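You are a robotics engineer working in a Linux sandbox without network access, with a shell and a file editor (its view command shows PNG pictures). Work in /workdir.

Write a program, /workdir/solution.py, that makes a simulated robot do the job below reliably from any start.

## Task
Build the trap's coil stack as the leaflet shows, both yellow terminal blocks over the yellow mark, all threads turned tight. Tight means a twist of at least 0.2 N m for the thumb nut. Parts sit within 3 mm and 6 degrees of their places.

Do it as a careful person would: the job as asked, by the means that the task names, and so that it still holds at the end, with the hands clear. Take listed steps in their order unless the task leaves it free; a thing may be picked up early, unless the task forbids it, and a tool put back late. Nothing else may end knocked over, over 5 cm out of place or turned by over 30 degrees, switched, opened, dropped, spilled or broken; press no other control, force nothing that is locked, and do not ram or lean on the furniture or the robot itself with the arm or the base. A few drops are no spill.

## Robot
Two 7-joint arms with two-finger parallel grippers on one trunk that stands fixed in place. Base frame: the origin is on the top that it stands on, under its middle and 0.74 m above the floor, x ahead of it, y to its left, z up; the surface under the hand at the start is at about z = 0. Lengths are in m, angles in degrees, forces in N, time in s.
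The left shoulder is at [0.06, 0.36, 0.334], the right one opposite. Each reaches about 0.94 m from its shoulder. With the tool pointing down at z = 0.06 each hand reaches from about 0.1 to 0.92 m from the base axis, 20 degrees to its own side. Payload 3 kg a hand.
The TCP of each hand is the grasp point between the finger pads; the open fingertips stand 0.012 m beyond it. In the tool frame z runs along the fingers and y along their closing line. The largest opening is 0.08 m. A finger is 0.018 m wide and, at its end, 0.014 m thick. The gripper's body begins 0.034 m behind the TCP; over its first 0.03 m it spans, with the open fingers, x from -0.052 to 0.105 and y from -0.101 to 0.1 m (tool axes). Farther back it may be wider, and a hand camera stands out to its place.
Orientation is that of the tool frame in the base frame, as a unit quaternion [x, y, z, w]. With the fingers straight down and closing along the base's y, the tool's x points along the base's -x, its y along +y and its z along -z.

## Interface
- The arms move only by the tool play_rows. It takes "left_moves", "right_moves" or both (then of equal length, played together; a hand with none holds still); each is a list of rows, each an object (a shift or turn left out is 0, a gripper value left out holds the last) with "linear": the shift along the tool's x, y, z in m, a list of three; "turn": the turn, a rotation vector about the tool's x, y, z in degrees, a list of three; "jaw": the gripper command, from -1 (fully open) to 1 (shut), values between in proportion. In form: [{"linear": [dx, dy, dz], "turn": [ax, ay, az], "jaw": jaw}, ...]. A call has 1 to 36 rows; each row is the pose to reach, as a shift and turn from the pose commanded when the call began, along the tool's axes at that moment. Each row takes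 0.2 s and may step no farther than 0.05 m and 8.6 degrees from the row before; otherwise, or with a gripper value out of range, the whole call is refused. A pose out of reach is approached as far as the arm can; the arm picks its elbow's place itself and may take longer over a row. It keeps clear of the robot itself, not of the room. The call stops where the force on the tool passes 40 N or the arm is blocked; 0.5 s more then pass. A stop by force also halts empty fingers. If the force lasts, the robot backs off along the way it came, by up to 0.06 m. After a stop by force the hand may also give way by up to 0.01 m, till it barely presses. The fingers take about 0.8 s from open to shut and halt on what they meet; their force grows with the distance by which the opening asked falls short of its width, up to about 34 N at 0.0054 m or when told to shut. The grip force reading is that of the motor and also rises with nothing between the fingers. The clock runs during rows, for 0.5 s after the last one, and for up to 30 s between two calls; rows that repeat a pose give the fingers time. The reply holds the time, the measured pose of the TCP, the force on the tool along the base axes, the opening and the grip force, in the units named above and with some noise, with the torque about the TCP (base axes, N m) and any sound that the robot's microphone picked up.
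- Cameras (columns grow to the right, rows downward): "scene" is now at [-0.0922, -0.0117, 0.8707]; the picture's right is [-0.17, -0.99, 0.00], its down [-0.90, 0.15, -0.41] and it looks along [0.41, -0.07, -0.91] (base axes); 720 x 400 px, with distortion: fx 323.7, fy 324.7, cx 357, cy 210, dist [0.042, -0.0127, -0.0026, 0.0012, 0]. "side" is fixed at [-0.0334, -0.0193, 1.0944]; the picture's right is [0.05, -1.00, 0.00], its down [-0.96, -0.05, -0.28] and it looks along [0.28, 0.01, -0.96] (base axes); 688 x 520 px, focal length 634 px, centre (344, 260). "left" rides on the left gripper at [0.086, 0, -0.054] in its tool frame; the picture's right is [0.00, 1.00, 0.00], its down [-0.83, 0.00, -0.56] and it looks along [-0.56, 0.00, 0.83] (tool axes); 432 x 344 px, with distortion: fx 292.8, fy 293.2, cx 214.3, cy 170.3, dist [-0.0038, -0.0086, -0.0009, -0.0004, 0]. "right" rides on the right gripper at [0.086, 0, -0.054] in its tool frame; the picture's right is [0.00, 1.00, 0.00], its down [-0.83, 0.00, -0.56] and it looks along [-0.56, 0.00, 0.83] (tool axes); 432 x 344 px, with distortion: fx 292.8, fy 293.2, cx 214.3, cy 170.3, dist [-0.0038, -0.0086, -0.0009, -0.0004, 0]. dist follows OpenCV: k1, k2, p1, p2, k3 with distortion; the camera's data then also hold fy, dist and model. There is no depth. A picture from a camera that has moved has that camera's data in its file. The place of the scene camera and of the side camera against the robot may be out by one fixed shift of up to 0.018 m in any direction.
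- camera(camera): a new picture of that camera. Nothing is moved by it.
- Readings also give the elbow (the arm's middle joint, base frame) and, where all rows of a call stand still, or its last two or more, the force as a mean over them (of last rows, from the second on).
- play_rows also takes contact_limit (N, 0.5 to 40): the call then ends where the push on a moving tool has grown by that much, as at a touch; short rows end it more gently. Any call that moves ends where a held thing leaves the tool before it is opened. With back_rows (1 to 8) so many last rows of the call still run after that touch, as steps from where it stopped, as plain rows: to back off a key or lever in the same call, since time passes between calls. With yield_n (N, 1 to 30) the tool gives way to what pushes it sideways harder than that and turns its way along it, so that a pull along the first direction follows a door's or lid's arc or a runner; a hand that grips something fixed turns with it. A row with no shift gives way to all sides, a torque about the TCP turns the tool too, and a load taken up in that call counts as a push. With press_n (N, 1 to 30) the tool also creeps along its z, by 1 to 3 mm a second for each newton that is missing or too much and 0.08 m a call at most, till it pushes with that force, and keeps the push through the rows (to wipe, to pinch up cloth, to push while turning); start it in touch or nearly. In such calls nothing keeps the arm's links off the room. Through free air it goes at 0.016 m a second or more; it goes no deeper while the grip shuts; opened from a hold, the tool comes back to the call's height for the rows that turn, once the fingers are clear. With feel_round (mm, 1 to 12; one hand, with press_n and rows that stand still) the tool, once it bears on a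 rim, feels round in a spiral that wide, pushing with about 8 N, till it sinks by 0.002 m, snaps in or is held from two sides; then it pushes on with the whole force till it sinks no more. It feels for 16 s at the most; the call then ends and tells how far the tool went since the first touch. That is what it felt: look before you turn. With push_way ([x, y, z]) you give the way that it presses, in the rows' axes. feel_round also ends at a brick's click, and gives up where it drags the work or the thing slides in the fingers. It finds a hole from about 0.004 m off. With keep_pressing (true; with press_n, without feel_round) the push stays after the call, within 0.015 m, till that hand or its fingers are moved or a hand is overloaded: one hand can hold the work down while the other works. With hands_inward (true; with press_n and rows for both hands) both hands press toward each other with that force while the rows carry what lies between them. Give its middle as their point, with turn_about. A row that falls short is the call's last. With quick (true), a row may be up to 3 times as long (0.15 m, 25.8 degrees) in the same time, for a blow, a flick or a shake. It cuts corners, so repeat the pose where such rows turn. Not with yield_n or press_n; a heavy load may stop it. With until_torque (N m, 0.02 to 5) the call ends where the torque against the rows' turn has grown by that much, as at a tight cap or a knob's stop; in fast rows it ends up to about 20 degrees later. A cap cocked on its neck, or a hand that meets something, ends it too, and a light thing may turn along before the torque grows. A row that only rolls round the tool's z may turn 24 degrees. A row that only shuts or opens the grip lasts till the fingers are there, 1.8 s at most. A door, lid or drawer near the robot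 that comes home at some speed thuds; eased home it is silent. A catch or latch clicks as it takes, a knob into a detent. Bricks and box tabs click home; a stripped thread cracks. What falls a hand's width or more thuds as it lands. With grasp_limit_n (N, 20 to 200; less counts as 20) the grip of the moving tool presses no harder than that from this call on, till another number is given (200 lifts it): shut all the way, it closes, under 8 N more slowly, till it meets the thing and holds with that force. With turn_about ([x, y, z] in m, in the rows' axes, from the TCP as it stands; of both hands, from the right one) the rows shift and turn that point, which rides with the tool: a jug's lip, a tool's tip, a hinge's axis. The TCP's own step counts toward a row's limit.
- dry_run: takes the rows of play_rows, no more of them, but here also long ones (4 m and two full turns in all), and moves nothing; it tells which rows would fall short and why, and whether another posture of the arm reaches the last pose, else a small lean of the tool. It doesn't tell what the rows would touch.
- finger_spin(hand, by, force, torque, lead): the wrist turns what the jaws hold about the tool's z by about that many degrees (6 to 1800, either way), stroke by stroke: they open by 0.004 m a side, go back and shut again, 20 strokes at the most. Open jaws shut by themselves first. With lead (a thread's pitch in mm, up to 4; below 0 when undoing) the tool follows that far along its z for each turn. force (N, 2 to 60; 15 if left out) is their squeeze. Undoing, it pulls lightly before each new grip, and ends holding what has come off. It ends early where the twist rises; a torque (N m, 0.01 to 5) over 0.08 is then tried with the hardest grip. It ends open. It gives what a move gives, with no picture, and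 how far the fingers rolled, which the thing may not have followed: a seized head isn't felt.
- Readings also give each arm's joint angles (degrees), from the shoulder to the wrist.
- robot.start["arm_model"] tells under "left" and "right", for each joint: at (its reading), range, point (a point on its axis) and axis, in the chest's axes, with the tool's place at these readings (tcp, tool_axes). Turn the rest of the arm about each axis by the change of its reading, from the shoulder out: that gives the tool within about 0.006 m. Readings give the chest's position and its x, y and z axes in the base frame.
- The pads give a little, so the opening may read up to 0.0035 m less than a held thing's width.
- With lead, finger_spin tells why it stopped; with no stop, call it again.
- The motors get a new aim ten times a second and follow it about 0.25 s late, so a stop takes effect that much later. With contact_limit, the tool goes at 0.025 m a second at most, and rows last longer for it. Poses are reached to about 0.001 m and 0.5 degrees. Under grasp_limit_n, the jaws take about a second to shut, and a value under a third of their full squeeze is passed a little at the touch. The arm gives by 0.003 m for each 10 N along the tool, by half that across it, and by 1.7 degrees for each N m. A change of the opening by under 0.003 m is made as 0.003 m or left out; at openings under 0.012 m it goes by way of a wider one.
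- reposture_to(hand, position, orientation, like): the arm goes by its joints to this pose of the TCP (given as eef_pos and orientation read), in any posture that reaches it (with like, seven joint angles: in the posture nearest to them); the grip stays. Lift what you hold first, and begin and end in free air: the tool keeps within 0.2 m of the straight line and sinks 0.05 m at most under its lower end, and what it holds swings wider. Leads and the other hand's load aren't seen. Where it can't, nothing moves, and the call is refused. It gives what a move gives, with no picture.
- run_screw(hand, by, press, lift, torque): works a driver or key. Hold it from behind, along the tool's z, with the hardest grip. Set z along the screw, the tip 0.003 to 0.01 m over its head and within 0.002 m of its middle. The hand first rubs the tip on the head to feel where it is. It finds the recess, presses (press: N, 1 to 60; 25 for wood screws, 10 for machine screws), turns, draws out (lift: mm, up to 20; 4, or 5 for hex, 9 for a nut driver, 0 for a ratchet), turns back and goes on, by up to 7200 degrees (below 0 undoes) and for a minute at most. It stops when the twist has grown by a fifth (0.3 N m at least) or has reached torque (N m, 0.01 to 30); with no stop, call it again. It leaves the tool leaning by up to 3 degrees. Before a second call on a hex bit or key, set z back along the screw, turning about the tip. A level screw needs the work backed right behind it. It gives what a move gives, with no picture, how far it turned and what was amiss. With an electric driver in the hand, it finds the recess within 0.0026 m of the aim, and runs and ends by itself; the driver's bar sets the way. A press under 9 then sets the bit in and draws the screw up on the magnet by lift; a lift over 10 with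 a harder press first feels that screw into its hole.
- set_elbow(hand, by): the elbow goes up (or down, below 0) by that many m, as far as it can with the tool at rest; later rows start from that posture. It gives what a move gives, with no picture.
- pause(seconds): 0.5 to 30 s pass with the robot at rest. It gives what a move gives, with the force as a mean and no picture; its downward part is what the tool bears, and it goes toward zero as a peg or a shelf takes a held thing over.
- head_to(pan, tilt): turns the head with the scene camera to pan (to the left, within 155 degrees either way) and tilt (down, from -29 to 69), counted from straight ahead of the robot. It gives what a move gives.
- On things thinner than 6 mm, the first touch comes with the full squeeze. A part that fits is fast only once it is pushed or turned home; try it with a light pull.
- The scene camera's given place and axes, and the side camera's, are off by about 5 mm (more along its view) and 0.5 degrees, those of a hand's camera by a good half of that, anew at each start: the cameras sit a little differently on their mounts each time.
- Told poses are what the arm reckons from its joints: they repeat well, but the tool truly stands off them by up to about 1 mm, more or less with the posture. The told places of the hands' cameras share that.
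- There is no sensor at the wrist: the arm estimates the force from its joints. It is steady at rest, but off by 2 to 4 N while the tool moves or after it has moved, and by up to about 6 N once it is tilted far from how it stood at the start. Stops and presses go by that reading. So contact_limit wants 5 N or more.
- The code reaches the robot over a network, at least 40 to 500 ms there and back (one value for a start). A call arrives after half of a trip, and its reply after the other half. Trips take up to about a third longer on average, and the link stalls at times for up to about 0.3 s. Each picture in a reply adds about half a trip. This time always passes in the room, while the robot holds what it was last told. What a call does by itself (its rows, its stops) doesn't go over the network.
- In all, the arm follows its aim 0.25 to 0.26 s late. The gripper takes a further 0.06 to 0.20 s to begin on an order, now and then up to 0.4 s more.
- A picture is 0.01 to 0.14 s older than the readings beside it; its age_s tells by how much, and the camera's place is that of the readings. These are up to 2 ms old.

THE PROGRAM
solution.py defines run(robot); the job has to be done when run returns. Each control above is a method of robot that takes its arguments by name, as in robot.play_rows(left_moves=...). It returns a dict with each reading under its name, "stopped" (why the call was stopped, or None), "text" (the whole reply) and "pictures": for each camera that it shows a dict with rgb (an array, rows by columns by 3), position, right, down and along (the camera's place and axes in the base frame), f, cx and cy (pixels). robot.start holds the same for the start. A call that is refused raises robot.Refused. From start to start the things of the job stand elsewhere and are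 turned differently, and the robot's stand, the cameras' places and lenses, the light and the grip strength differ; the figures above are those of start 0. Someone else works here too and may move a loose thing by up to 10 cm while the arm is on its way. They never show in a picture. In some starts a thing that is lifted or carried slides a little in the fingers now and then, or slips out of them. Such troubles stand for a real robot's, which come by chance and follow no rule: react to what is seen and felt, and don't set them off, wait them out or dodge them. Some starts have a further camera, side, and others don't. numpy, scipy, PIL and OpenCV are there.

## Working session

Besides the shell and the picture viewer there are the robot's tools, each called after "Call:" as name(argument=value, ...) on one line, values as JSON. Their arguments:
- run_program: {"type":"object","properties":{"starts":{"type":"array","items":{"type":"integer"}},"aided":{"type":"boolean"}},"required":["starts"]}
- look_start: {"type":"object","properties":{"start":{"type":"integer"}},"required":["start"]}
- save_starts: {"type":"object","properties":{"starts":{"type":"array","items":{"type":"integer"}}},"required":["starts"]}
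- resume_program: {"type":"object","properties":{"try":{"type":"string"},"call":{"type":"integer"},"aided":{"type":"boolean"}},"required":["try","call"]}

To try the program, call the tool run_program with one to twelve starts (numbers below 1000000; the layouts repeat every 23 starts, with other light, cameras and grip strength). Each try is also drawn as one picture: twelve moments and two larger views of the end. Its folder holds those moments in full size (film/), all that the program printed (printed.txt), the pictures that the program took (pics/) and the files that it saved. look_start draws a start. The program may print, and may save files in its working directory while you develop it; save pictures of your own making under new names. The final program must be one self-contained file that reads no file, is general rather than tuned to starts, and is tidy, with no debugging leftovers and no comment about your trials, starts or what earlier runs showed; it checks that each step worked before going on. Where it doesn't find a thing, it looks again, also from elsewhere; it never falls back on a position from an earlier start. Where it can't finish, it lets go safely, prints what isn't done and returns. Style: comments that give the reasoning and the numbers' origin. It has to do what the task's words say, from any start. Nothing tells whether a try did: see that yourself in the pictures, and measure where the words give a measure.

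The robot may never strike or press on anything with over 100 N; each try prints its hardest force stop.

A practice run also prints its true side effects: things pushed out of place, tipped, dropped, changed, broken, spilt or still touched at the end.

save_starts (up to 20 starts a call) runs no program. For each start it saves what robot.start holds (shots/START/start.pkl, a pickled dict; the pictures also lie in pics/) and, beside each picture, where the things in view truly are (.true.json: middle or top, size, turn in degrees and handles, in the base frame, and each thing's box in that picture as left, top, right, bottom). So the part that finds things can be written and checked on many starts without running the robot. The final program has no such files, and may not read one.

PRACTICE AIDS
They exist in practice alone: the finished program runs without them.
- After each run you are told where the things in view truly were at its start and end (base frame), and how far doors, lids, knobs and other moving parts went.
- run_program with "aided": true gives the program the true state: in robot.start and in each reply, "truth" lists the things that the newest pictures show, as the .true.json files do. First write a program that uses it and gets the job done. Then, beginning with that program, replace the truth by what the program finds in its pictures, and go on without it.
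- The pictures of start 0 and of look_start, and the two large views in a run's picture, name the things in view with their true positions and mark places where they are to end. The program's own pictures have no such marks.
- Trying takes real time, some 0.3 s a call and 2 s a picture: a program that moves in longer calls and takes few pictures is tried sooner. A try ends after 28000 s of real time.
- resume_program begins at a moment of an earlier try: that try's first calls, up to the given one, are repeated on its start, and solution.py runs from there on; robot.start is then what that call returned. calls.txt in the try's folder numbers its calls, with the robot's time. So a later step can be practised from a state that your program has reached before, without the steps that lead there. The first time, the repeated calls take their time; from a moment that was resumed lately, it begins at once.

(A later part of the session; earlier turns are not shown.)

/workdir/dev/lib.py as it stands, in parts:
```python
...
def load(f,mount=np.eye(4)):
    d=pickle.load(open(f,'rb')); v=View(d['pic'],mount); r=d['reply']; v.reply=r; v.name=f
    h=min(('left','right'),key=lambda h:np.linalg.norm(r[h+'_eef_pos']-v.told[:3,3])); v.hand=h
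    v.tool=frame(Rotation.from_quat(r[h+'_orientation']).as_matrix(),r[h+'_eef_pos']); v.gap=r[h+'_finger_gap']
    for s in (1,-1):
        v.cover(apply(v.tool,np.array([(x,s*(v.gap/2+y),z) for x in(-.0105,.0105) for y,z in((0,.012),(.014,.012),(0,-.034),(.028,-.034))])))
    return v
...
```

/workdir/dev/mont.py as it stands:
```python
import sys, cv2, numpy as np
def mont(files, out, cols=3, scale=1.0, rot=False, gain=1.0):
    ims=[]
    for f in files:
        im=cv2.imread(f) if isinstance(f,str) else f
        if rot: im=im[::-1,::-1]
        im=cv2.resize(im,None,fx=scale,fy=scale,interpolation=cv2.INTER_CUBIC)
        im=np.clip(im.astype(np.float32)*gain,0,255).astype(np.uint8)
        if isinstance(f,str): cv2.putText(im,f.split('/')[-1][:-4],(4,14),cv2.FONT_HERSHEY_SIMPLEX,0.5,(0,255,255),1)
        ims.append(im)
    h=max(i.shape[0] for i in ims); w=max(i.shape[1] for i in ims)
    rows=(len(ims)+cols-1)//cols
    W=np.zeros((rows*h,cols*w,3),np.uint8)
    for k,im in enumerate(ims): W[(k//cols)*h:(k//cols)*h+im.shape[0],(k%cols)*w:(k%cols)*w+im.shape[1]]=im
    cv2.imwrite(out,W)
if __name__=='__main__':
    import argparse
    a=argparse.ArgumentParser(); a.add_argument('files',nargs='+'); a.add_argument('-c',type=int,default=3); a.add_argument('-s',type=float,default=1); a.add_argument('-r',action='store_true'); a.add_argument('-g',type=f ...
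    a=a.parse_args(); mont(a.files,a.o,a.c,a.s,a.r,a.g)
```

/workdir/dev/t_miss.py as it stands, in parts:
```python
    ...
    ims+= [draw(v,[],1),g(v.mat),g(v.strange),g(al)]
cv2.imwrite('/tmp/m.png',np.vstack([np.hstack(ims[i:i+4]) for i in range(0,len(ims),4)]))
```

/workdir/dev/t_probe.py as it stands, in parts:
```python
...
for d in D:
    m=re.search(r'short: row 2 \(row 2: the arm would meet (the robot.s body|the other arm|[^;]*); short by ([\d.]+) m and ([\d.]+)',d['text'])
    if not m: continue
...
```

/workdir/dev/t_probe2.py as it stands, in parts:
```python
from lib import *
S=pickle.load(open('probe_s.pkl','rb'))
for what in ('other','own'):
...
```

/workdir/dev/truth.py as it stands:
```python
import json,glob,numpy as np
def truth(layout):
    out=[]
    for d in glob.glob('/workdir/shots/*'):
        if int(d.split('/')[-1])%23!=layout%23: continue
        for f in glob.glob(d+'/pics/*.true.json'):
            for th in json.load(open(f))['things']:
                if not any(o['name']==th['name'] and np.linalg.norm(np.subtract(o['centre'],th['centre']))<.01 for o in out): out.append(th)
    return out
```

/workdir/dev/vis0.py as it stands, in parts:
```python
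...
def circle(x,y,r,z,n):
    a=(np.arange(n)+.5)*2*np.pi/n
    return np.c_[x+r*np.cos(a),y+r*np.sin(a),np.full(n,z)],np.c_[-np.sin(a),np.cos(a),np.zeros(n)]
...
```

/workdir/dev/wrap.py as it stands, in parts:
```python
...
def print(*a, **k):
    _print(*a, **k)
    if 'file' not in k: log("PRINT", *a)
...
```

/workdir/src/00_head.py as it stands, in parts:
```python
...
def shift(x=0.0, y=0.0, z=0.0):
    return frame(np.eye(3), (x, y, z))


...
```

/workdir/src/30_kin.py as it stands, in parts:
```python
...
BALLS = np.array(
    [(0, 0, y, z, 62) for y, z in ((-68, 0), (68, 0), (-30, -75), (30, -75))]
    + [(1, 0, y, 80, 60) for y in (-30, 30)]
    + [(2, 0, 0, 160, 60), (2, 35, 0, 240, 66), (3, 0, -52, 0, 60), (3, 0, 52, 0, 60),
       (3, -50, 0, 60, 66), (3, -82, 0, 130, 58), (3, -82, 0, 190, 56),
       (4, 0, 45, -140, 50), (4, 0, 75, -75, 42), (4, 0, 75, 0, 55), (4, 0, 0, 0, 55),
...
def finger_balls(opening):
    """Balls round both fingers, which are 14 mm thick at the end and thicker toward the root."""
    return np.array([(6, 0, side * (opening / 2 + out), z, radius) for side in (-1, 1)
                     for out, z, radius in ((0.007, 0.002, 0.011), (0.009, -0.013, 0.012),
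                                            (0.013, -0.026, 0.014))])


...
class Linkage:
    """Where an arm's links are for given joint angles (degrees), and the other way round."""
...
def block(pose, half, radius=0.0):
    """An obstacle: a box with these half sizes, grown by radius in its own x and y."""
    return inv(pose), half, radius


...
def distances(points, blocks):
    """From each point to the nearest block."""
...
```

```bash
cd /workdir/dev && cat > t_probe3.py <<'EOF'
from lib import *
S=[s for s in pickle.load(open('probe_s.pkl','rb')) if s['what']!='post']
balls=np.vstack([BALLS,finger_balls(.04)]); keep=balls[:,0]>=3; ids=np.flatnonzero(keep); bl=balls[keep]
M=np.array([Linkage(s['side']).balls(s['qe'][None],bl)[0] for s in S])
ps=np.array([s['side']*(1 if s['what']=='own' else -1) for s in S]); own=np.array([s['what']=='own' for s in S]); arm=np.array([s['why']=='the other arm' for s in S])
X=M[...,0]-.06; Y=M[...,1]*ps[:,None]-.36; Z=M[...,2]   # Y outward
ZS=[0,.04,.08,.14,.2,.3]
grp={}
for k,i in enumerate(ids): grp[k]=(int(bl[k,0]),round(bl[k,1],3),round(abs(bl[k,2]),3) if bl[k,0]==6 else round(bl[k,2],3),round(bl[k,3],3))
G=sorted(set(grp.values())); gi=np.array([G.index(grp[k]) for k in range(len(ids))])
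def model(p):
    cx,cy,back=p[:3]; R=np.interp(Z,ZS,p[3:9]); 
    d=np.hypot(X-cx,Y-cy)-R-bl[:,4]-p[9:][gi]
    return d
sel=np.hypot(X,Y).min(1)>0
p0=np.r_[0,0,0,[.105]*6,np.zeros(len(G))]
front=np.array([abs(s['par'][0])<75 for s in S])
def res(p): return np.r_[model(p).min(1)[front]*1e3,p[9:]*1e3*.3,p[2]]
r=least_squares(res,p0,loss='cauchy',f_scale=2,x_scale=.01); p=r.x; d=model(p)
print('centre',p[:2]*1e3,'R',p[3:9]*1e3)
for g,k in zip(G,range(99)):
    m=(gi[d.argmin(1)]==k)&front
    if m.sum()>4: print(g,'dr %.0f'%(p[9+k]*1e3),m.sum(),(np.percentile(d.min(1)[m],[2,10,50,90,98])*1e3).round(), 'z',np.percentile(Z[np.arange(len(S)),d.argmin(1)][m],[5,95]).round(2))
hand=bl[d.argmin(1),0]==6
for nm,m in (('own',own),('other',~own),('L',ps>0),('R',ps<0),('arm',arm)): print(nm,(np.percentile(d.min(1)[m&hand&front],[2,10,50,90,98])*1e3).round())
import matplotlib; matplotlib.use('Agg'); import matplotlib.pyplot as plt
f,a=plt.subplots(1,3,figsize=(15,5)); k=d.argmin(1); n=np.arange(len(S)); x,y,z=X[n,k],Y[n,k],Z[n,k]; rr=np.hypot(x,y)-bl[k,4]
a[0].scatter(rr[hand],z[hand],c=gi[k][hand],s=4,cmap='tab20'); a[1].scatter(np.degrees(np.arctan2(y,x))[hand],rr[hand],c=z[hand],s=4); a[2].scatter(rr[~hand],z[~hand],c=own[~hand],s=4); plt.tight_layout(); plt.savefig('/tmp/m.png',dpi=80)
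EOF
python t_probe3.py
```

```text
centre [ 5.227 -6.536] R [48.219 95.252 93.699 97.518 52.143 64.922]
(3, np.float64(-0.082), np.float64(0.0), np.float64(0.13)) dr -13 7 [-4. -3. -0.  5.  5.] z [0.55 0.55]
(3, np.float64(0.0), np.float64(0.052), np.float64(0.0)) dr -99 15 [-9. -6. -0.  2.  3.] z [0.66 0.66]
(4, np.float64(0.0), np.float64(0.0), np.float64(0.0)) dr 38 53 [-29. -20.   1.  24.  53.] z [0.23 0.27]
(4, np.float64(0.0), np.float64(0.075), np.float64(-0.075)) dr 31 47 [-24. -15.   1.  23.  41.] z [0.26 0.38]
(4, np.float64(0.0), np.float64(0.075), np.float64(0.0)) dr 2 40 [-18. -15.   0.  15.  27.] z [0.22 0.3 ]
(6, np.float64(-0.03), np.float64(0.0), np.float64(-0.058)) dr 8 389 [-6. -4.  0.  5. 13.] z [0.07 0.15]
(6, np.float64(0.0), np.float64(0.027), np.float64(0.002)) dr 6 186 [-2. -1.  0.  1.  4.] z [0.05 0.08]
(6, np.float64(0.0), np.float64(0.058), np.float64(-0.125)) dr 2 11 [-9. -6.  0.  2.  3.] z [0.14 0.15]
(6, np.float64(0.0), np.float64(0.075), np.float64(-0.064)) dr 1 314 [-8. -4.  0.  3.  7.] z [0.07 0.15]
(6, np.float64(0.0), np.float64(0.091), np.float64(-0.045)) dr 4 212 [-7. -5. -0.  3.  5.] z [0.05 0.13]
(6, np.float64(0.072), np.float64(0.0), np.float64(-0.085)) dr 22 445 [-16. -10.  -0.   3.  11.] z [0.1  0.14]
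(6, np.float64(0.086), np.float64(0.0), np.float64(-0.054)) dr -5 522 [-14.  -5.   0.   6.   9.] z [0.11 0.17]
own [-5. -3.  0.  3.  6.]
other [-13.  -5.  -0.   4.  10.]
L [-12.  -5.  -0.   4.  11.]
R [-13.  -5.   0.   4.   9.]
arm [-17. -13.   0.  14.  22.]Traceback (most recent call last):
  File "/workdir/dev/t_probe3.py", line 26, in <module>
    import matplotlib; matplotlib.use('Agg'); import matplotlib.pyplot as plt
    ^^^^^^^^^^^^^^^^^
ModuleNotFoundError: No module named 'matplotlib'
```

```bash
cd /workdir/dev && cat > t_probe4.py <<'EOF'
from lib import *
S=[s for s in pickle.load(open('probe_s.pkl','rb')) if s['what']!='post']
balls=np.vstack([BALLS,finger_balls(.04)]); keep=balls[:,0]>=3; bl=balls[keep]
M=np.array([Linkage(s['side']).balls(s['qe'][None],bl)[0] for s in S])
ps=np.array([s['side']*(1 if s['what']=='own' else -1) for s in S]); own=np.array([s['what']=='own' for s in S]); arm=np.array([s['why']=='the other arm' for s in S])
M[...,1]*=ps[:,None]; n=np.arange(len(S))
def dist(p): return np.array([distances(M,[b])-bl[:,4] for b in [block(shift(p[0],p[1],0),(0,0,p[3]),p[2]),block(shift(.06,.36,.15),(0,0,.15),p[4])]]).min(0).astype(float)
d0=dist([.06,.36,.1,.15,.09]); hand=bl[d0.argmin(1),0]==6; wr=d0[:,bl[:,0]<6].min(1)-d0.min(1)>.025
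# scatter: ball surface radius against height, and against direction
k=d0.argmin(1); x,y,z=(M[n,k]-[.06,.36,0]).T; rr=np.hypot(x,y)-bl[k,4]; ph=np.degrees(np.arctan2(y,x))
im=np.full((520,1500,3),255,np.uint8); ks=sorted(set(k[hand&wr])); cols=cv2.applyColorMap(np.linspace(0,255,len(ks)).astype(np.uint8)[None],cv2.COLORMAP_TURBO)[0]
for i in np.flatnonzero(hand&wr):
    c=tuple(int(v) for v in cols[ks.index(k[i])])
    cv2.circle(im,(int((rr[i]-.05)*5000),int(500-z[i]*2200)),2,c,-1); cv2.circle(im,(int(900+ph[i]*3),int(500-(rr[i]-.05)*5000)),2,c,-1)
for j,kk in enumerate(ks): cv2.putText(im,str((bl[kk,1:]*1e3).round().tolist()),(1290,20+16*j),0,.4,tuple(int(v) for v in cols[j]),1)
for r in range(60,141,10): cv2.putText(im,str(r),(int((r-50)*5)-8,515),0,.35,(0,0,0),1); cv2.putText(im,str(r),(520,int(500-(r-50)*5)+3),0,.35,(0,0,0),1)
for zz in range(0,221,20): cv2.putText(im,str(zz),(0,int(500-zz*2.2)+3),0,.35,(0,0,0),1)
for a in range(-120,121,30): cv2.putText(im,str(a),(900+a*3-8,515),0,.35,(0,0,0),1)
cv2.imwrite('/tmp/m.png',im)
EOF
python t_probe4.py
```

```text
(no output)
```

View /tmp/m.png

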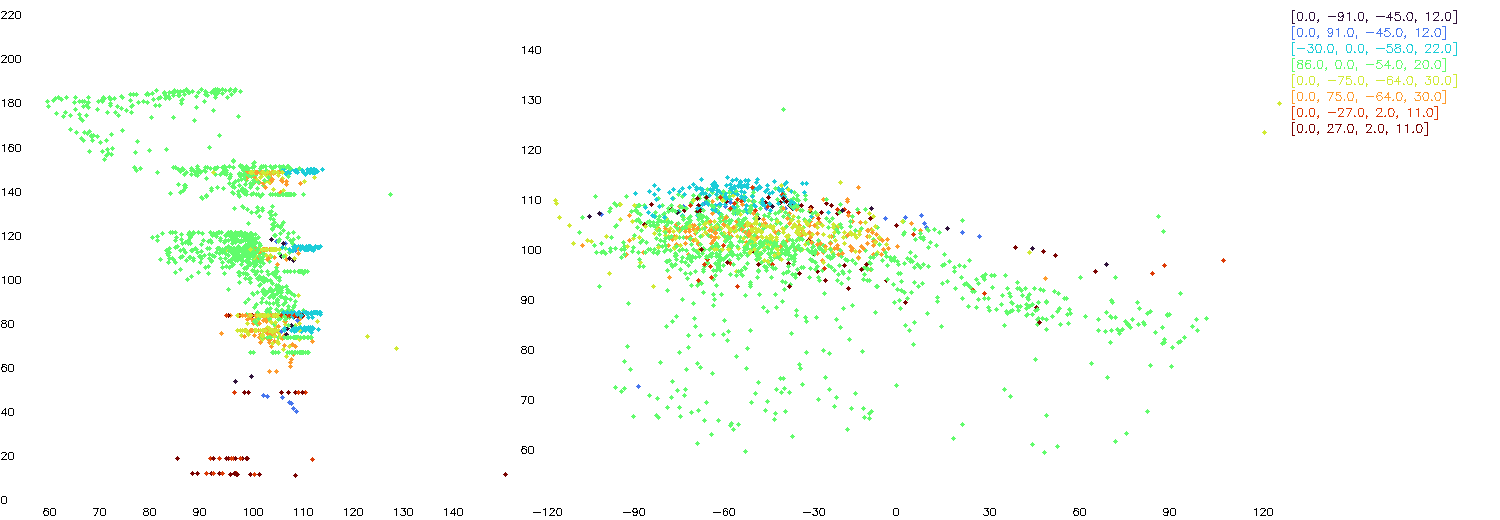

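```bash
cd /workdir; wc -l src/*.py; cat build.sh; ls dev; cat src/00_head.py src/10_parts.py
```

```text
   99 src/00_head.py
  173 src/10_parts.py
  317 src/20_vision.py
  263 src/30_kin.py
  111 src/40_arm.py
  212 src/50_bench.py
  359 src/60_job.py
 1534 total
#!/bin/sh
# ./build.sh [extra dev files]  |  ./build.sh final
cd /workdir
if [ "$1" = final ]; then cat src/*.py > solution.py; else cat src/*.py dev/wrap.py "$@" > solution.py; fi
python -m py_compile solution.py && rm -rf __pycache__; wc -l solution.py
base0.py
bases.pkl
cal.py
dims.py
e1.py
e2.py
e3.py
e4.py
e5.py
e5base.py
e6.py
ed.py
fake.py
gen_tight.py
kin0.py
lib.py
mont.py
probe_s.pkl
t_col.py
t_dims.py
t_grip.py
t_hard.py
t_leaf.py
t_leaf2.py
t_mat.py
t_miss.py
t_park.py
t_probe.py
t_probe2.py
t_probe3.py
t_probe4.py
t_prof.py
t_reach.py
t_regr.py
t_rows.py
t_scene.py
t_sight.py
t_tint.py
t_wall.py
truth.py
util.py
vis0.py
wrap.py
x_margin.py
x_probe.py
"""Builds the trap's coil stack on its four rods."""
import collections
import copy
import functools
import itertools
import math

import cv2
import numpy as np
from scipy.optimize import least_squares
from scipy.spatial.transform import Rotation

MM = 0.001


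class Trouble(Exception):
    """A step did not work; the text says what was seen or felt."""


# ---------------------------------------------------------------- poses (4 x 4 matrices)

inv = np.linalg.inv


def frame(axes, origin=(0, 0, 0)):
    pose = np.eye(4)
    pose[:3, :3], pose[:3, 3] = axes, origin
    return pose


def spin(axis, radians):
    """Rotation matrices about x, y or z, for one angle or an array of them."""
    k = "xyz".index(axis)
    i, j = (k + 1) % 3, (k + 2) % 3
    out = np.zeros(np.shape(radians) + (3, 3))
    out[..., i, i] = out[..., j, j] = np.cos(radians)
    out[..., j, i] = np.sin(radians)
    out[..., i, j] = -out[..., j, i]
    out[..., k, k] = 1
    return out


def shift(x=0.0, y=0.0, z=0.0):
    return frame(np.eye(3), (x, y, z))


def turn(axis, degrees):
    return frame(spin(axis, math.radians(degrees)))


def level(x, y, z, yaw):
    return shift(x, y, z) @ turn("z", yaw)


def nudge(six):
    """The pose for a shift (m) and a rotation vector (radians)."""
    return frame(cv2.Rodrigues(np.array(six[3:], float))[0], six[:3])


def offset(start, end):
    """The inverse of nudge: from start to end, in start's axes."""
    step = inv(start) @ end
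    return np.r_[step[:3, 3], Rotation.from_matrix(step[:3, :3]).as_rotvec()]


def size_of(way):
    """An offset as one length, with its turn counted at 0.1 m from the axis."""
    return np.linalg.norm(way * [1, 1, 1, 0.1, 0.1, 0.1])


def raised(pose, height):
    return shift(z=height) @ pose


def apply(pose, points):
    return points @ pose[:3, :3].T + pose[:3, 3]


def heading(pose):
    return math.degrees(math.atan2(pose[1, 0] - pose[0, 1], pose[0, 0] + pose[1, 1]))


def slant(pose):
    """Degrees between a pose's z axis and the upright."""
    return math.degrees(math.acos(min(1.0, max(-1.0, pose[2, 2]))))


def apart(a, b):
    """Level distance between two poses."""
    return math.hypot(*(a[:2, 3] - b[:2, 3]))


def wrap(degrees, period=360):
    return (degrees + period / 2) % period - period / 2


# Fingers down, closing along y, the hand's camera looking along x.
DOWN = turn("y", 180)


# ---------------------------------------------------------------- the parts
# Sizes are in mm and were measured from close pictures of the parts. Each part's frame lies in
# the middle of its underside, with x along its length; terminal blocks and the mark are at -y.

class Solid:
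    """An upright box (size: length and width) or cylinder (size: radius), with holes in it."""

    def __init__(self, x, y, size, low, high, holes=()):
        self.edged = True
        self.round = np.isscalar(size)
        self.middle = np.array([x, y, (low + high) / 2]) * MM
        self.half = np.array([*([size, size] if self.round else np.divide(size, 2)), (high - low) / 2]) * MM
        self.holes = holes

    def edges(self, eye, spacing):
        """Points along the edges that an eye may see, and the edges' directions there."""
        def line(a, b):
            length = np.linalg.norm(b - a)
            share = np.linspace(0, 1, 3 + int(length / spacing))[1:-1, None]
            return self.middle + a + share * (b - a), np.tile((b - a) / length, (len(share), 1))

        up = np.array([0, 0, self.half[2]])
        if self.round:
            radius = self.half[0]
            angle = np.linspace(0, 2 * np.pi, 10 + int(6 * radius / spacing), endpoint=False)
            ring = spin("z", angle)
            pieces = [(self.middle + ring[:, :, 0] * radius + end, ring[:, :, 1]) for end in (up, -up)]
            dx, dy = (eye - self.middle)[:2]
            grazing = math.acos(radius / max(math.hypot(dx, dy), radius))
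            posts = spin("z", math.atan2(dy, dx) + np.array([grazing, -grazing]))[:, :, 0] * radius
        else:
            posts = np.array([(1, 1, 0), (-1, 1, 0), (-1, -1, 0), (1, -1, 0)]) * self.half
            pieces = [line(posts[k - 1] + end, posts[k] + end) for k in range(4) for end in (up, -up)]
        return pieces + [line(post - up, post + up) for post in posts]

    def crossing(self, points, ways):
        """How far along each ray it enters and leaves this solid."""
        points = points - self.middle
        ways = np.where(np.abs(ways) < 1e-9, 1e-9, ways)
        enter = (-np.sign(ways) * self.half - points) / ways
        leave = (np.sign(ways) * self.half - points) / ways
        if self.round:
            a, b = (ways[:, :2] ** 2).sum(1), (points * ways)[:, :2].sum(1)
            root = np.sqrt(np.maximum(b * b - a * ((points[:, :2] ** 2).sum(1) - self.half[0] ** 2), 0))
            enter[:, :2], leave[:, :2] = ((-b - root) / a)[:, None], ((-b + root) / a)[:, None]
        return enter.max(1), leave.min(1)

    def hides(self, points, eye):
        ways = eye - points
        ways /= np.linalg.norm(ways, axis=1)[:, None]
        enter, leave = self.crossing(points, ways)
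        enter = np.maximum(enter, 0)
        hidden = leave - enter > 0.3 * MM
        for hole in self.holes:
            first, last = hole.crossing(points, ways)
            hidden &= (first > enter + 0.1 * MM) | (last < leave - 0.1 * MM)
        return hidden

    def screen(self, place):
        """A copy at a place that only hides things, 1 mm larger since parts have that much play."""
        other = copy.copy(self)
        other.middle, other.half, other.holes, other.edged = apply(place, self.middle), self.half + MM, (), False
        return other

    def corners(self):
        return self.middle + np.array(list(itertools.product((-1, 1), repeat=3))) * self.half


def outline(solids, eye, spacing):
    """The points on the edges of these solids that the eye does see, and their directions."""
    pieces = [piece for solid in solids if solid.edged
              for each in (solid, *solid.holes) for piece in each.edges(eye, spacing)]
    points, ways = (np.vstack(part) for part in zip(*pieces))
    seen = ~np.any([solid.hides(points, eye) for solid in solids], axis=0)
    return points[seen], ways[seen]


RODS = [(47, 36), (-47, 36), (-47, -36), (47, -36)]
BASE_TOP, ROD_TOP = 14, 108


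def tube(x, y, outer, inner, low, high):
    return Solid(x, y, outer, low, high, [Solid(x, y, inner, low, high)])


def plate(hole, middle_hole):
    holes = [Solid(x, y, hole, 0, 5) for x, y in RODS] + [Solid(0, 0, middle_hole, 0, 5)]
    return Solid(0, 0, (118, 96), 0, 5, holes)


class Kind:
    """One kind of part.

    solids: its shape; the first of them gives the outline by which it is searched for.
    tint: its colour against the mat round it, as (log R/G, log B/G, log G), and the spread of that.
    period: the turn (degrees) after which it looks the same; 0 for a round part.
    grip: the hand's turns against the part, the width that the jaws read on it (mm), and the
        height on the part (mm) down to which the fingertips go.
    yellow: where its terminal block or mark is."""

    def __init__(self, name, solids, tint, spread, period, grip=((), 0, 0), count=1, yellow=None):
        self.name, self.solids, self.period, self.count, self.yellow = name, solids, period, count, yellow
        self.tint, self.spread = np.array(tint), np.array(spread)
        self.hand_turns, self.width, self.tips = grip[0], grip[1] * MM, grip[2] * MM
        self.opening = min(self.width + 15 * MM, 0.08)
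        self.corners = np.vstack([solid.corners() for solid in solids])
        self.half = np.abs(self.corners).max(0) * [1, 1, 0.5]
        self.radius = math.hypot(*self.half[:2]) if period else self.half[0]
        self.small = self.radius < 0.05
        first = solids[0]
        # The ways in which it may rest: the pose, the outline's half sizes and the outline's height.
        self.rests = [(np.eye(4), first.half[:1 if first.round else 2], first.middle[2] + first.half[2])]


ANY_TURN = range(0, 360, 15)
# The base plate's rim is bevelled, so its outline lies 2 mm under its top; the rods' tips taper.
BASE = Kind("base", [Solid(0, 0, (180, 150), 0, BASE_TOP - 2), Solid(0, -59, (34, 12), BASE_TOP, BASE_TOP + 0.1),
                     *(Solid(x, y, 2.9, BASE_TOP, ROD_TOP - 3.5) for x, y in RODS)],
            (0.15, 0.35, 0.3), (0.15, 0.45, 0.9), 360, yellow=(0, -59, BASE_TOP))
# A coil is taken across its winding, between the bosses and clear of the terminal block.
COIL = [plate(4.1, 21), tube(0, 0, 37.5, 21, 5, 20), tube(0, 0, 36.2, 21, 20, 22), tube(0, 0, 25.5, 21, 22, 22.1),
        Solid(0, -43.3, (26, 8.4), 5, 16.5), *(tube(x, y, 6.9, 4.1, 5, 22) for x, y in RODS)]
COIL_GRIP = ((90, 270, 78, 102, 258, 282), 74, 6.5)
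RED = Kind("red coil", COIL, (1.2, 0.05, -0.8), (0.45, 0.5, 0.7), 360, COIL_GRIP, yellow=(0, -44, 16))
BLUE = Kind("blue coil", COIL, (-0.18, 0.72, -0.45), (0.22, 0.3, 0.6), 360, COIL_GRIP, yellow=(0, -44, 16))
CRADLE = Kind("cell cradle", [plate(3.5, 7.8), Solid(0, 0, (79.4, 31.5), 5, 16, [Solid(0, 0, (72, 24.5), 5, 16)])],
              (0.37, -0.1, 0.1), (0.12, 0.17, 0.5), 180, ((0, 180), 31, 6.5))
CLAMP = Kind("clamp plate", [plate(3.7, 16), tube(0, 0, 20.3, 16, 5, 19.5)],
             (0.22, 0.15, -0.75), (0.16, 0.32, 0.45), 180, (ANY_TURN, 40, 6.5))
# The cell is 70 mm long with its chamfered caps. It is held above the 11 mm that go into the pocket.
CELL = Kind("glass cell", [Solid(0, 0, (58, 22), 0, 22), *(Solid(x, 0, (5.2, 20.4), 0, 22) for x in (-31.6, 31.6))],
            (0.13, 0.3, 0.3), (0.1, 0.25, 0.55), 180, ((0, 180), 21.5, 12.5))
# A sleeve is held by its top, since the rod comes through it toward the palm.
SLEEVE = Kind("spacer sleeve", [tube(0, 0, 8, 3.9, 0, 27.6)], (0.2, 0.15, 0.25), (0.1, 0.15, 0.55), 0,
              (ANY_TURN, 15, 18.5), count=4)
SLEEVE.rests.append((shift(-0.014, 0, 0.008) @ turn("y", 90), np.array([0.014, 0.008]), 0.008))
NUT = Kind("thumb nut", [tube(0, 0, 12.5, 3.1, 5, 15), tube(0, 0, 7.7, 3.1, 0, 5)],
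           (0.42, -0.5, 0.1), (0.18, 0.3, 0.7), 0, (ANY_TURN, 25, 4), count=4)
KINDS = [RED, BLUE, CRADLE, CLAMP, CELL, NUT, SLEEVE]  # the large ones first

# The leaflet's steps 2 to 8: each part and its place on the base.
STEPS = ([(RED, shift(z=0.014)), (CRADLE, shift(z=0.036)), (CELL, shift(z=0.041))]
         + [(SLEEVE, shift(x * MM, y * MM, 0.041)) for x, y in RODS]
         + [(BLUE, shift(z=0.069)), (CLAMP, shift(z=0.091))]
         + [(NUT, shift(x * MM, y * MM, 0.096)) for x, y in RODS[::2] + RODS[1::2]])  # crosswise

# The leaflet itself: a board that leans back by 30 degrees from its lower edge.
LEAFLET = [Solid(0, 151.5, (420, 303), -1, 0)]
LEAFLET_LEAN = turn("x", 60)


class Thing:
    """A part and where it is."""

    def __init__(self, kind, pose):
        self.kind, self.pose, self.merit = kind, pose, 0.0

    def middle(self):
        return self.pose @ shift(z=self.kind.half[2])

    def holds(self, other):
        """Whether the other's middle lies within this part's outline."""
        return (np.abs(offset(self.middle(), other.middle())[:2]) < self.kind.half[:2] + 2 * MM).all()

    def lying(self):
        return slant(self.pose) > 45

    def footing(self):
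        """The level pose on the table under it."""
        along = self.pose[:, 2 if self.lying() else 0]
        return level(*self.middle()[:2, 3], 0, math.degrees(math.atan2(along[1], along[0])))
```

```bash
cd /workdir; cat src/30_kin.py src/40_arm.py
```

```text
# ---------------------------------------------------------------- the arms' shape and reach

# Link lengths and joint ranges as the robot's arm model gives them, with all joints at zero.
# The left arm is the mirror image of the right one.
UPPER_ARM = np.array([0.0825, 0, 0.316])
FOREARM = np.array([-0.0825, 0, 0.384])
WRIST = np.array([-0.088, 0, 0.207])
LOWEST = np.array([-164, -99, -164, 6, -164, -33, -209])
HIGHEST = np.array([164, 99, 164, 174, 164, 130, 119])  # joint 6 cut short: hand off the forearm

# Balls that cover the right arm: link, x, y, z, radius (mm). Links 0 to 2 are counted from the
# shoulder, 3 from the elbow, 4 and 5 from the wrist, and 6, the gripper and its camera, from the TCP.
BALLS = np.array(
    [(0, 0, y, z, 62) for y, z in ((-68, 0), (68, 0), (-30, -75), (30, -75))]
    + [(1, 0, y, 80, 60) for y in (-30, 30)]
    + [(2, 0, 0, 160, 60), (2, 35, 0, 240, 66), (3, 0, -52, 0, 60), (3, 0, 52, 0, 60),
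       (3, -50, 0, 60, 66), (3, -82, 0, 130, 58), (3, -82, 0, 190, 56),
       (4, 0, 45, -140, 50), (4, 0, 75, -75, 42), (4, 0, 75, 0, 55), (4, 0, 0, 0, 55),
       (5, -45, 0, 0, 55), (5, -88, 0, -5, 50), (5, -88, 0, 40, 48),
       (6, 0, 0, -120, 45), (6, 0, -58, -125, 32), (6, 0, 58, -125, 32),
       (6, 0, -91, -45, 12), (6, 0, 91, -45, 12), (6, -30, 0, -58, 22),
       (6, 86, 0, -54, 20), (6, 52, 0, -68, 16), (6, 72, 0, -85, 18)]
    + [(6, 0, y, -64, 30) for y in (-75, -45, -15, 15, 45, 75)], float) * [1, MM, MM, MM, MM]


def finger_balls(opening):
    """Balls round both fingers, which are 14 mm thick at the end and thicker toward the root."""
    return np.array([(6, 0, side * (opening / 2 + out), z, radius) for side in (-1, 1)
                     for out, z, radius in ((0.007, 0.002, 0.011), (0.009, -0.013, 0.012),
                                            (0.013, -0.026, 0.014))])


def load_balls(held):
    """Balls round a part whose pose is given in the tool's frame."""
    steps = [np.linspace(0.012 - a, a - 0.012, 4) if a > 0.015 else [0] for a in held.kind.half[:2]]
    middles = apply(held.middle(), np.array(list(itertools.product(*steps, [0]))))
    return np.c_[np.full(len(middles), 6), middles, np.full(len(middles), 0.016)]


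class Linkage:
    """Where an arm's links are for given joint angles (degrees), and the other way round."""

    def __init__(self, side):
        self.side = side  # 1 for the left arm, -1 for the right
        self.shoulder = np.array([0.06, 0.36 * side, 0.334])
        self.sense = np.array([-side, 1, -side, 1, -side, 1, -side])

    def links(self, joints):
        """Axes and origins of the seven links, for one posture or an array of them."""
        angles = np.radians(joints) * self.sense
        axes = list(itertools.accumulate((spin("zy"[i % 2], angles[..., i]) for i in range(7)), np.matmul))
        elbow = self.shoulder + axes[2] @ UPPER_ARM
        wrist = elbow + axes[3] @ FOREARM
        shoulder = np.broadcast_to(self.shoulder, elbow.shape)
        return axes, [shoulder] * 3 + [elbow, wrist, wrist, wrist + axes[5] @ WRIST]

    def tool(self, joints):
        axes, origins = self.links(joints)
        return frame(axes[6], origins[6])

    def balls(self, joints, balls):
        """The balls' middles in the base frame: postures by balls by 3."""
        axes, origins = (np.stack(part, 1)[:, balls[:, 0].astype(int)] for part in self.links(joints))
        local = balls[:, 1:4].copy()
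        local[balls[:, 0] < 6, 1] *= -self.side
        return origins + np.einsum("knij,nj->kni", axes, local)

    def postures(self, pose):
        """All postures that give this tool pose, with joint 7 stepped through its range.

        Joint 7 fixes the wrist's place, that fixes the elbow's bend, and the line from the
        shoulder to the wrist, seen from both sides of the wrist, then fixes joints 5 and 6."""
        q7 = np.radians(np.arange(LOWEST[6], HIGHEST[6], 1.5)) * self.sense[6]
        hand = pose[:3, :3] @ spin("z", -q7)
        span = pose[:3, 3] - hand @ WRIST - self.shoulder
        upper, fore = np.linalg.norm(UPPER_ARM), np.linalg.norm(FOREARM)
        found = []
        with np.errstate(invalid="ignore", divide="ignore"):
            q4 = (np.arccos(((span ** 2).sum(1) - upper ** 2 - fore ** 2) / (2 * upper * fore))
                  + math.atan2(UPPER_ARM[0], UPPER_ARM[2]) - math.atan2(FOREARM[0], FOREARM[2]))
            from_arm = spin("y", -q4) @ UPPER_ARM + FOREARM
            from_hand = np.einsum("nji,nj->ni", hand, span)
            for flip in (1, -1):
                q6 = (np.arctan2(-from_hand[:, 0], from_hand[:, 2])
                      + flip * np.arccos(from_arm[:, 2] / np.hypot(from_hand[:, 0], from_hand[:, 2])))
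                between = np.einsum("nij,nj->ni", spin("y", q6), from_hand)
                q5 = np.arctan2(0, from_arm[:, 0]) - np.arctan2(between[:, 1], between[:, 0])
                m = hand @ spin("y", -q6) @ spin("z", -q5) @ spin("y", -q4)
                for k in (1, -1):
                    found.append(np.c_[np.arctan2(k * m[:, 1, 2], k * m[:, 0, 2]), k * np.arccos(m[:, 2, 2]),
                                       np.arctan2(k * m[:, 2, 1], -k * m[:, 2, 0]), q4, q5, q6, q7])
            joints = (np.degrees(np.vstack(found)) * self.sense - LOWEST) % 360 + LOWEST
            return joints[(joints <= HIGHEST).all(1)]

    def follow(self, joints, pose):
        """The postures along a straight move, which the arm makes with the least joint motion."""
        start = self.tool(joints)
        way = offset(start, pose)
        steps = 1 + int(max(np.linalg.norm(way[:3]) / 0.012, np.linalg.norm(way[3:]) / 0.1))
        path = [joints]
        for k in [*range(1, steps + 1), steps]:
            axes, origins = self.links(path[-1])
            pivots = np.array([axes[i][:, (2, 1)[i % 2]] for i in range(7)]) * self.sense[:, None]
            jacobian = np.vstack([np.cross(pivots, origins[6] - np.array(origins)).T, pivots.T])
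            error = offset(frame(axes[6], origins[6]), start @ nudge(way * k / steps))
            error = np.r_[axes[6] @ error[:3], axes[6] @ error[3:]]
            path.append(path[-1] + np.degrees(np.linalg.pinv(jacobian) @ error))


def room_to_limits(joints):
    return np.minimum(joints - LOWEST, HIGHEST - joints).min(-1)


def awkwardness(joints):
    """A cost for postures near a joint's limit or twisted far from elbow-up."""
    near = np.exp(-np.minimum(joints - LOWEST, HIGHEST - joints) / 6).sum(-1)
    return 3 * near + ((joints[..., [0, 2, 4]] / [200, 130, 160]) ** 2).sum(-1)


def block(pose, half, radius=0.0):
    """An obstacle: a box with these half sizes, grown by radius in its own x and y."""
    return inv(pose), half, radius


def blocks_of(thing):
    """A block for each piece of a part that is worth one."""
    return [block(thing.pose @ shift(*solid.middle), solid.half * [1 - solid.round, 1 - solid.round, 1],
                  solid.half[0] * solid.round) for solid in thing.kind.solids if solid.half[2] > 2 * MM]


def distances(points, blocks):
    """From each point to the nearest block."""
    poses, halves, radii = (np.array(part, np.float32) for part in zip(*blocks))
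    local = points.reshape(-1, 3).astype(np.float32) @ poses[:, :3, :3].reshape(-1, 3).T
    beyond = np.maximum(np.abs(local + poses[:, :3, 3].ravel()) - halves.ravel(), 0) ** 2
    across = np.maximum(np.sqrt(beyond[:, 0::3] + beyond[:, 1::3]) - radii, 0)
    return np.sqrt((across ** 2 + beyond[:, 2::3]).min(1)).reshape(points.shape[:-1])


def pedestal(side):
    """An arm's fixed column and the foot that trails behind it, as the cameras show them."""
    return [block(shift(0.06, 0.36 * side, 0.15), (0, 0, 0.15), 0.064),
            block(shift(0.0, 0.36 * side, 0.04), (0.06, 0.005, 0.045), 0.07),
            block(shift(-0.03, 0.36 * side, 0.01), (0.045, 0.075, 0.012), 0.02)]


# The head's post: a round foot, a plate on it, the bar, and the head.
POST = [block(shift(0, 0, 0.045), (0, 0, 0.045), 0.05),
        block(shift(-0.016, 0, 0.1), (0.09, 0.025, 0.012)),
        block(shift(0, 0, 0.5), (0, 0, 0.4), 0.022),
        block(shift(-0.04, 0, 0.88), (0, 0, 0.08), 0.11)]


SHY = 15 * MM  # the robot seldom agrees to go nearer to itself than this


class Space:
    """Tells where one arm may be, with what it holds, and finds ways there.

    other: blocks for the other arm. barred: tool poses that the robot would not go to."""

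    def __init__(self, linkage, blocks, other, opening, held=None, barred=()):
        self.linkage, self.barred = linkage, barred
        self.blocks, self.own, self.other = blocks + POST, pedestal(linkage.side), other + pedestal(-linkage.side)
        self.hand = np.vstack([BALLS, finger_balls(opening)])
        self.laden = np.vstack([self.hand, load_balls(held)]) if held else self.hand

    def room(self, joints, at_work=False):
        """For each posture, the least room to the things round it, and that to the robot itself.

        In case something has been overlooked, the links stay 60 mm over the table and the hand
        30 mm. At work the fingers may come down to it, and their load is meant to touch."""
        balls = self.hand if at_work else self.laden
        link, radius = balls[:, 0], balls[:, 4]
        middles = self.linkage.balls(joints, balls)

        def to(blocks, first_link):
            return (distances(middles[:, link >= first_link], blocks) - radius[link >= first_link]).min(1)

        height = middles[..., 2] - radius - np.where(link < 6, 0.06, 0 if at_work else 0.03)
        outer, inner = link >= 4, link <= 2
        pairs = np.linalg.norm(middles[:, outer, None] - middles[:, None, inner], axis=3)
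        pairs -= radius[outer, None] + radius[inner]
        return (np.minimum(to(self.blocks, 1), height[:, :len(BALLS) if at_work else None].min(1)),
                np.min([pairs.min((1, 2)), to(self.own, 3), to(self.other, 2)], 0))

    def allows(self, path):
        """Whether a straight move through these postures stays in range and touches nothing."""
        return (room_to_limits(path).min() > 1.5 and np.abs(np.diff(path, axis=0)).max() < 12
                and np.min(self.room(path, True)) > 0.5 * MM)

    def reach(self, start, end, near):
        """The cheapest posture at start from which a straight move gets to end: (cost, joints)."""
        options = self.linkage.postures(end)
        options = options[room_to_limits(options) > 3]
        if not len(options) or any(size_of(offset(start, pose)) < 0.02 for pose in self.barred):
            return None
        things, itself = self.room(options, True)
        cost = (awkwardness(options) + np.abs(options - near).max(1) / 300
                + 3 * np.exp(-things / 0.012) + 3 * np.exp((SHY - itself) / 0.012))
        cost[(things < 3 * MM) | (itself < SHY / 2)] = np.inf
        for _ in range(6):
            if cost.min() == np.inf:
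                break
            best = options[cost.argmin()]
            path = self.linkage.follow(best, start)
            if self.allows(path) and room_to_limits(path).min() > 3 and np.min(self.room(path[-1:])) > 0.008:
                return cost.min() + awkwardness(path[-1]) / 2, path[-1]
            cost[np.abs(options - best).max(1) < 15] = np.inf
        return None

    def route(self, start, goal, rng, direct=True):
        """Postures from start to goal, with a free straight line in joint space between each two."""
        def clearance(path):
            things, itself = self.room(path)
            return np.minimum(things, itself - SHY)

        ends = np.array([start, goal])
        at_ends = clearance(ends) - 0.001
        steepest = max(60, *(slant(self.linkage.tool(q) @ DOWN) + 10 for q in (start, goal)))

        def roomy(path):  # 15 mm off everything, or less close to an end that has less
            need = (at_ends + np.abs(path[:, None] - ends).max(2) * 0.0005).min(1)
            return (clearance(path) >= np.minimum(need, 0.015)).all()

        def free(a, b):
            path = np.linspace(a, b, 2 + int(np.abs(a - b).max() / 1.5))
            if self.linkage.links(path)[0][6][:, 2, 2].max() > -math.cos(math.radians(steepest)):
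                return False
            return roomy(path[::5]) and roomy(path)

        def shorten(path):
            if len(path) <= 2:
                return path
            last = next(k for k in range(len(path) - 1, 0, -1) if k == 1 or free(path[0], path[k]))
            return path[:1] + shorten(path[last:])

        if direct:  # straight there, or else over things
            over = [self.linkage.follow(q, raised(self.linkage.tool(q), 0.08))[-1] for q in ends]
            for between in ([], over[:1], over[1:], over):
                path = [start, *between, goal]
                if all(room_to_limits(q) > 2 for q in between) and all(map(free, path, path[1:])):
                    return path
        # Two trees grow from the ends, toward postures strewn ever wider round the direct line.
        trees = [[[start]], [[goal]]]
        for k in range(2500):
            aim = start + (goal - start) * rng.random() + rng.normal(0, 12 + min(k / 8, 45), 7)
            aim = np.clip(aim, LOWEST + 3, HIGHEST - 3)
            tree, other = trees[k % 2], trees[1 - k % 2]
            branch = min(tree, key=lambda b: np.abs(b[-1] - aim).sum())
            aim = branch[-1] + (aim - branch[-1]) * min(1, rng.uniform(10, 60) / np.abs(aim - branch[-1]).max())
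            if not (roomy(aim[None]) and free(branch[-1], aim)):
                continue
            tree.append(branch + [aim])
            facing = min(other, key=lambda b: np.abs(b[-1] - aim).sum())
            if free(aim, facing[-1]):
                path = tree[-1] + facing[::-1]
                path = path if k % 2 == 0 else path[::-1]
                return shorten(path) if direct else path
        return None



# ---------------------------------------------------------------- moving one arm

FOLDED = np.array([0, -60, 0, 125, 0, 115, 0.0])  # the hand high over its own shoulder, out of the head's view


class Arm:
    """One arm with its gripper and camera. readings is shared by both and kept up to date."""

    def __init__(self, robot, readings, name):
        self.robot, self.readings, self.name = robot, readings, name
        self.linkage = Linkage(1 if name == "left" else -1)
        self.aim = self.pose()  # the commanded pose, from which rows count
        self.opening = 0.08
        self.held = None  # a Thing, with its pose in the tool's frame
        self.lost_at = None  # the tool's pose when a part slipped out
        self.mount = np.eye(4)
        self.parked = np.r_[self.joints()[0], FOLDED[1:]]  # not swung round until the wall's place is known
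        self.barred = []  # tool poses that the robot refused or fell short of
        self.base = None  # the base's pose as this arm's joints and camera have it
        self.camera = inv(self.aim) @ View(robot.start["pictures"][name]).pose

    def call(self, control, **arguments):
        reply = getattr(self.robot, control)(**arguments)
        self.readings.update(reply)
        return reply

    def read(self, what):
        return self.readings[f"{self.name}_{what}"]

    def pose(self):
        return frame(Rotation.from_quat(self.read("orientation")).as_matrix(), self.read("eef_pos"))

    def joints(self):
        return np.array(self.read("joint angles"))

    def grips(self, kind):
        """Whether the jaws stand at this kind's width. Pads give, and round parts sink into their grooves."""
        return abs(self.read("finger_gap") - kind.width) < 2.5 * MM and self.read("finger_force") > 8

    def arrive(self, goal, stopped, slack):
        """Notes where a move ended. A row that falls short is not told, so the pose is checked too."""
        error = offset(goal, self.pose())
        astray = np.linalg.norm(error[:3]) > slack or np.linalg.norm(error[3:]) > math.radians(3)
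        self.aim = self.pose() if stopped or astray else goal
        if self.held and ("left the tool" in (stopped or "") or self.read("finger_gap") < self.held.kind.width - 5 * MM):
            name, self.held, self.lost_at = self.held.kind.name, None, self.pose()
            raise Trouble(f"the {name} slipped out of the fingers")
        if astray and not stopped:
            raise Trouble(f"the {self.name} arm fell short of its aim")

    def slide(self, goal, step=0.025, ease=1.0, **options):
        """A straight move; with ease over 1 it slows toward its end. Gives why it was stopped, if it was."""
        way = offset(self.aim, goal)
        count = math.ceil(ease * max(np.linalg.norm(way[:3]) / step, np.linalg.norm(way[3:]) / 0.1))
        shares = 1 - np.linspace(1, 0, min(max(count, 1), 36) + 1)[1:] ** ease
        rows = [{"linear": (way[:3] * share).tolist(), "turn": np.degrees(way[3:] * share).tolist()} for share in shares]
        stopped = self.call("play_rows", **{f"{self.name}_moves": rows}, **options)["stopped"]
        self.arrive(goal, stopped, 4 * MM)
        return stopped

    def feel(self, goal, newtons=7):
        """A slow straight move that ends at a touch. Under 6 N the force's own error would stop it."""
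        return self.slide(goal, 0.005, 1.5, contact_limit=newtons)

    def feel_for_hole(self):
        """Spirals on what the part bears on until it sinks. Gives whether it sank."""
        start = self.pose()
        rows = [{"linear": [0, 0, 0]}] * 3
        self.call("play_rows", **{f"{self.name}_moves": rows}, press_n=8, feel_round=4, push_way=(-start[2, :3]).tolist())
        self.arrive(self.pose(), None, 4 * MM)
        return start[2, 3] - self.aim[2, 3] > 2 * MM

    def set_jaws(self, opening, **options):
        self.call("play_rows", **{f"{self.name}_moves": [{"jaw": 1 - opening / 0.04}]}, **options)
        self.opening = max(opening, self.read("finger_gap"))

    def swing(self, joints):
        """A move that is straight in the joints, cut up to keep reposture_to's bounds. False if refused."""
        start = self.joints()
        track = self.linkage.links(np.linspace(start, joints, 21))[1][6]
        if (np.linalg.norm(track - np.linspace(track[0], track[-1], 21), axis=1).max() > 0.15
                or track[:, 2].min() < track[[0, -1], 2].min() - 0.035):
            return self.swing((start + joints) / 2) and self.swing(joints)
        goal = self.linkage.tool(joints)
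        try:
            stopped = self.call("reposture_to", hand=self.name, position=goal[:3, 3].tolist(), like=joints.tolist(),
                                orientation=Rotation.from_matrix(goal[:3, :3]).as_quat().tolist())["stopped"]
        except self.robot.Refused:
            return False
        self.arrive(goal, stopped, 4 * MM)
        if stopped:
            raise Trouble(f"the {self.name} arm was stopped on its way: {stopped}")
        return True

    def view(self):
        """A picture from the hand's camera, without the fingers."""
        view = View(self.call("camera", camera=self.name)["pictures"][self.name], self.mount)
        inner = self.read("finger_gap") / 2
        for side in (-1, 1):
            view.cover(apply(self.pose(), np.array(
                [(x, side * (inner + y), z) for x in (-0.0105, 0.0105)
                 for y, z in ((0, 0.012), (0.014, 0.012), (0, -0.034), (0.028, -0.034))])))
        return view

    def blocks(self, joints):
        """This arm in a posture, as an obstacle for the other."""
        balls = BALLS[[0, 1, 2, 3, 6, 8, 9, 12, 15, 18, 21, 26, 29, 34]]
        middles = self.linkage.balls(joints[None], balls)[0]
        return [block(shift(*middle), (0, 0, radius), radius) for middle, radius in zip(middles, balls[:, 4] + 0.04 * (balls[:, 0] > 0))]
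```

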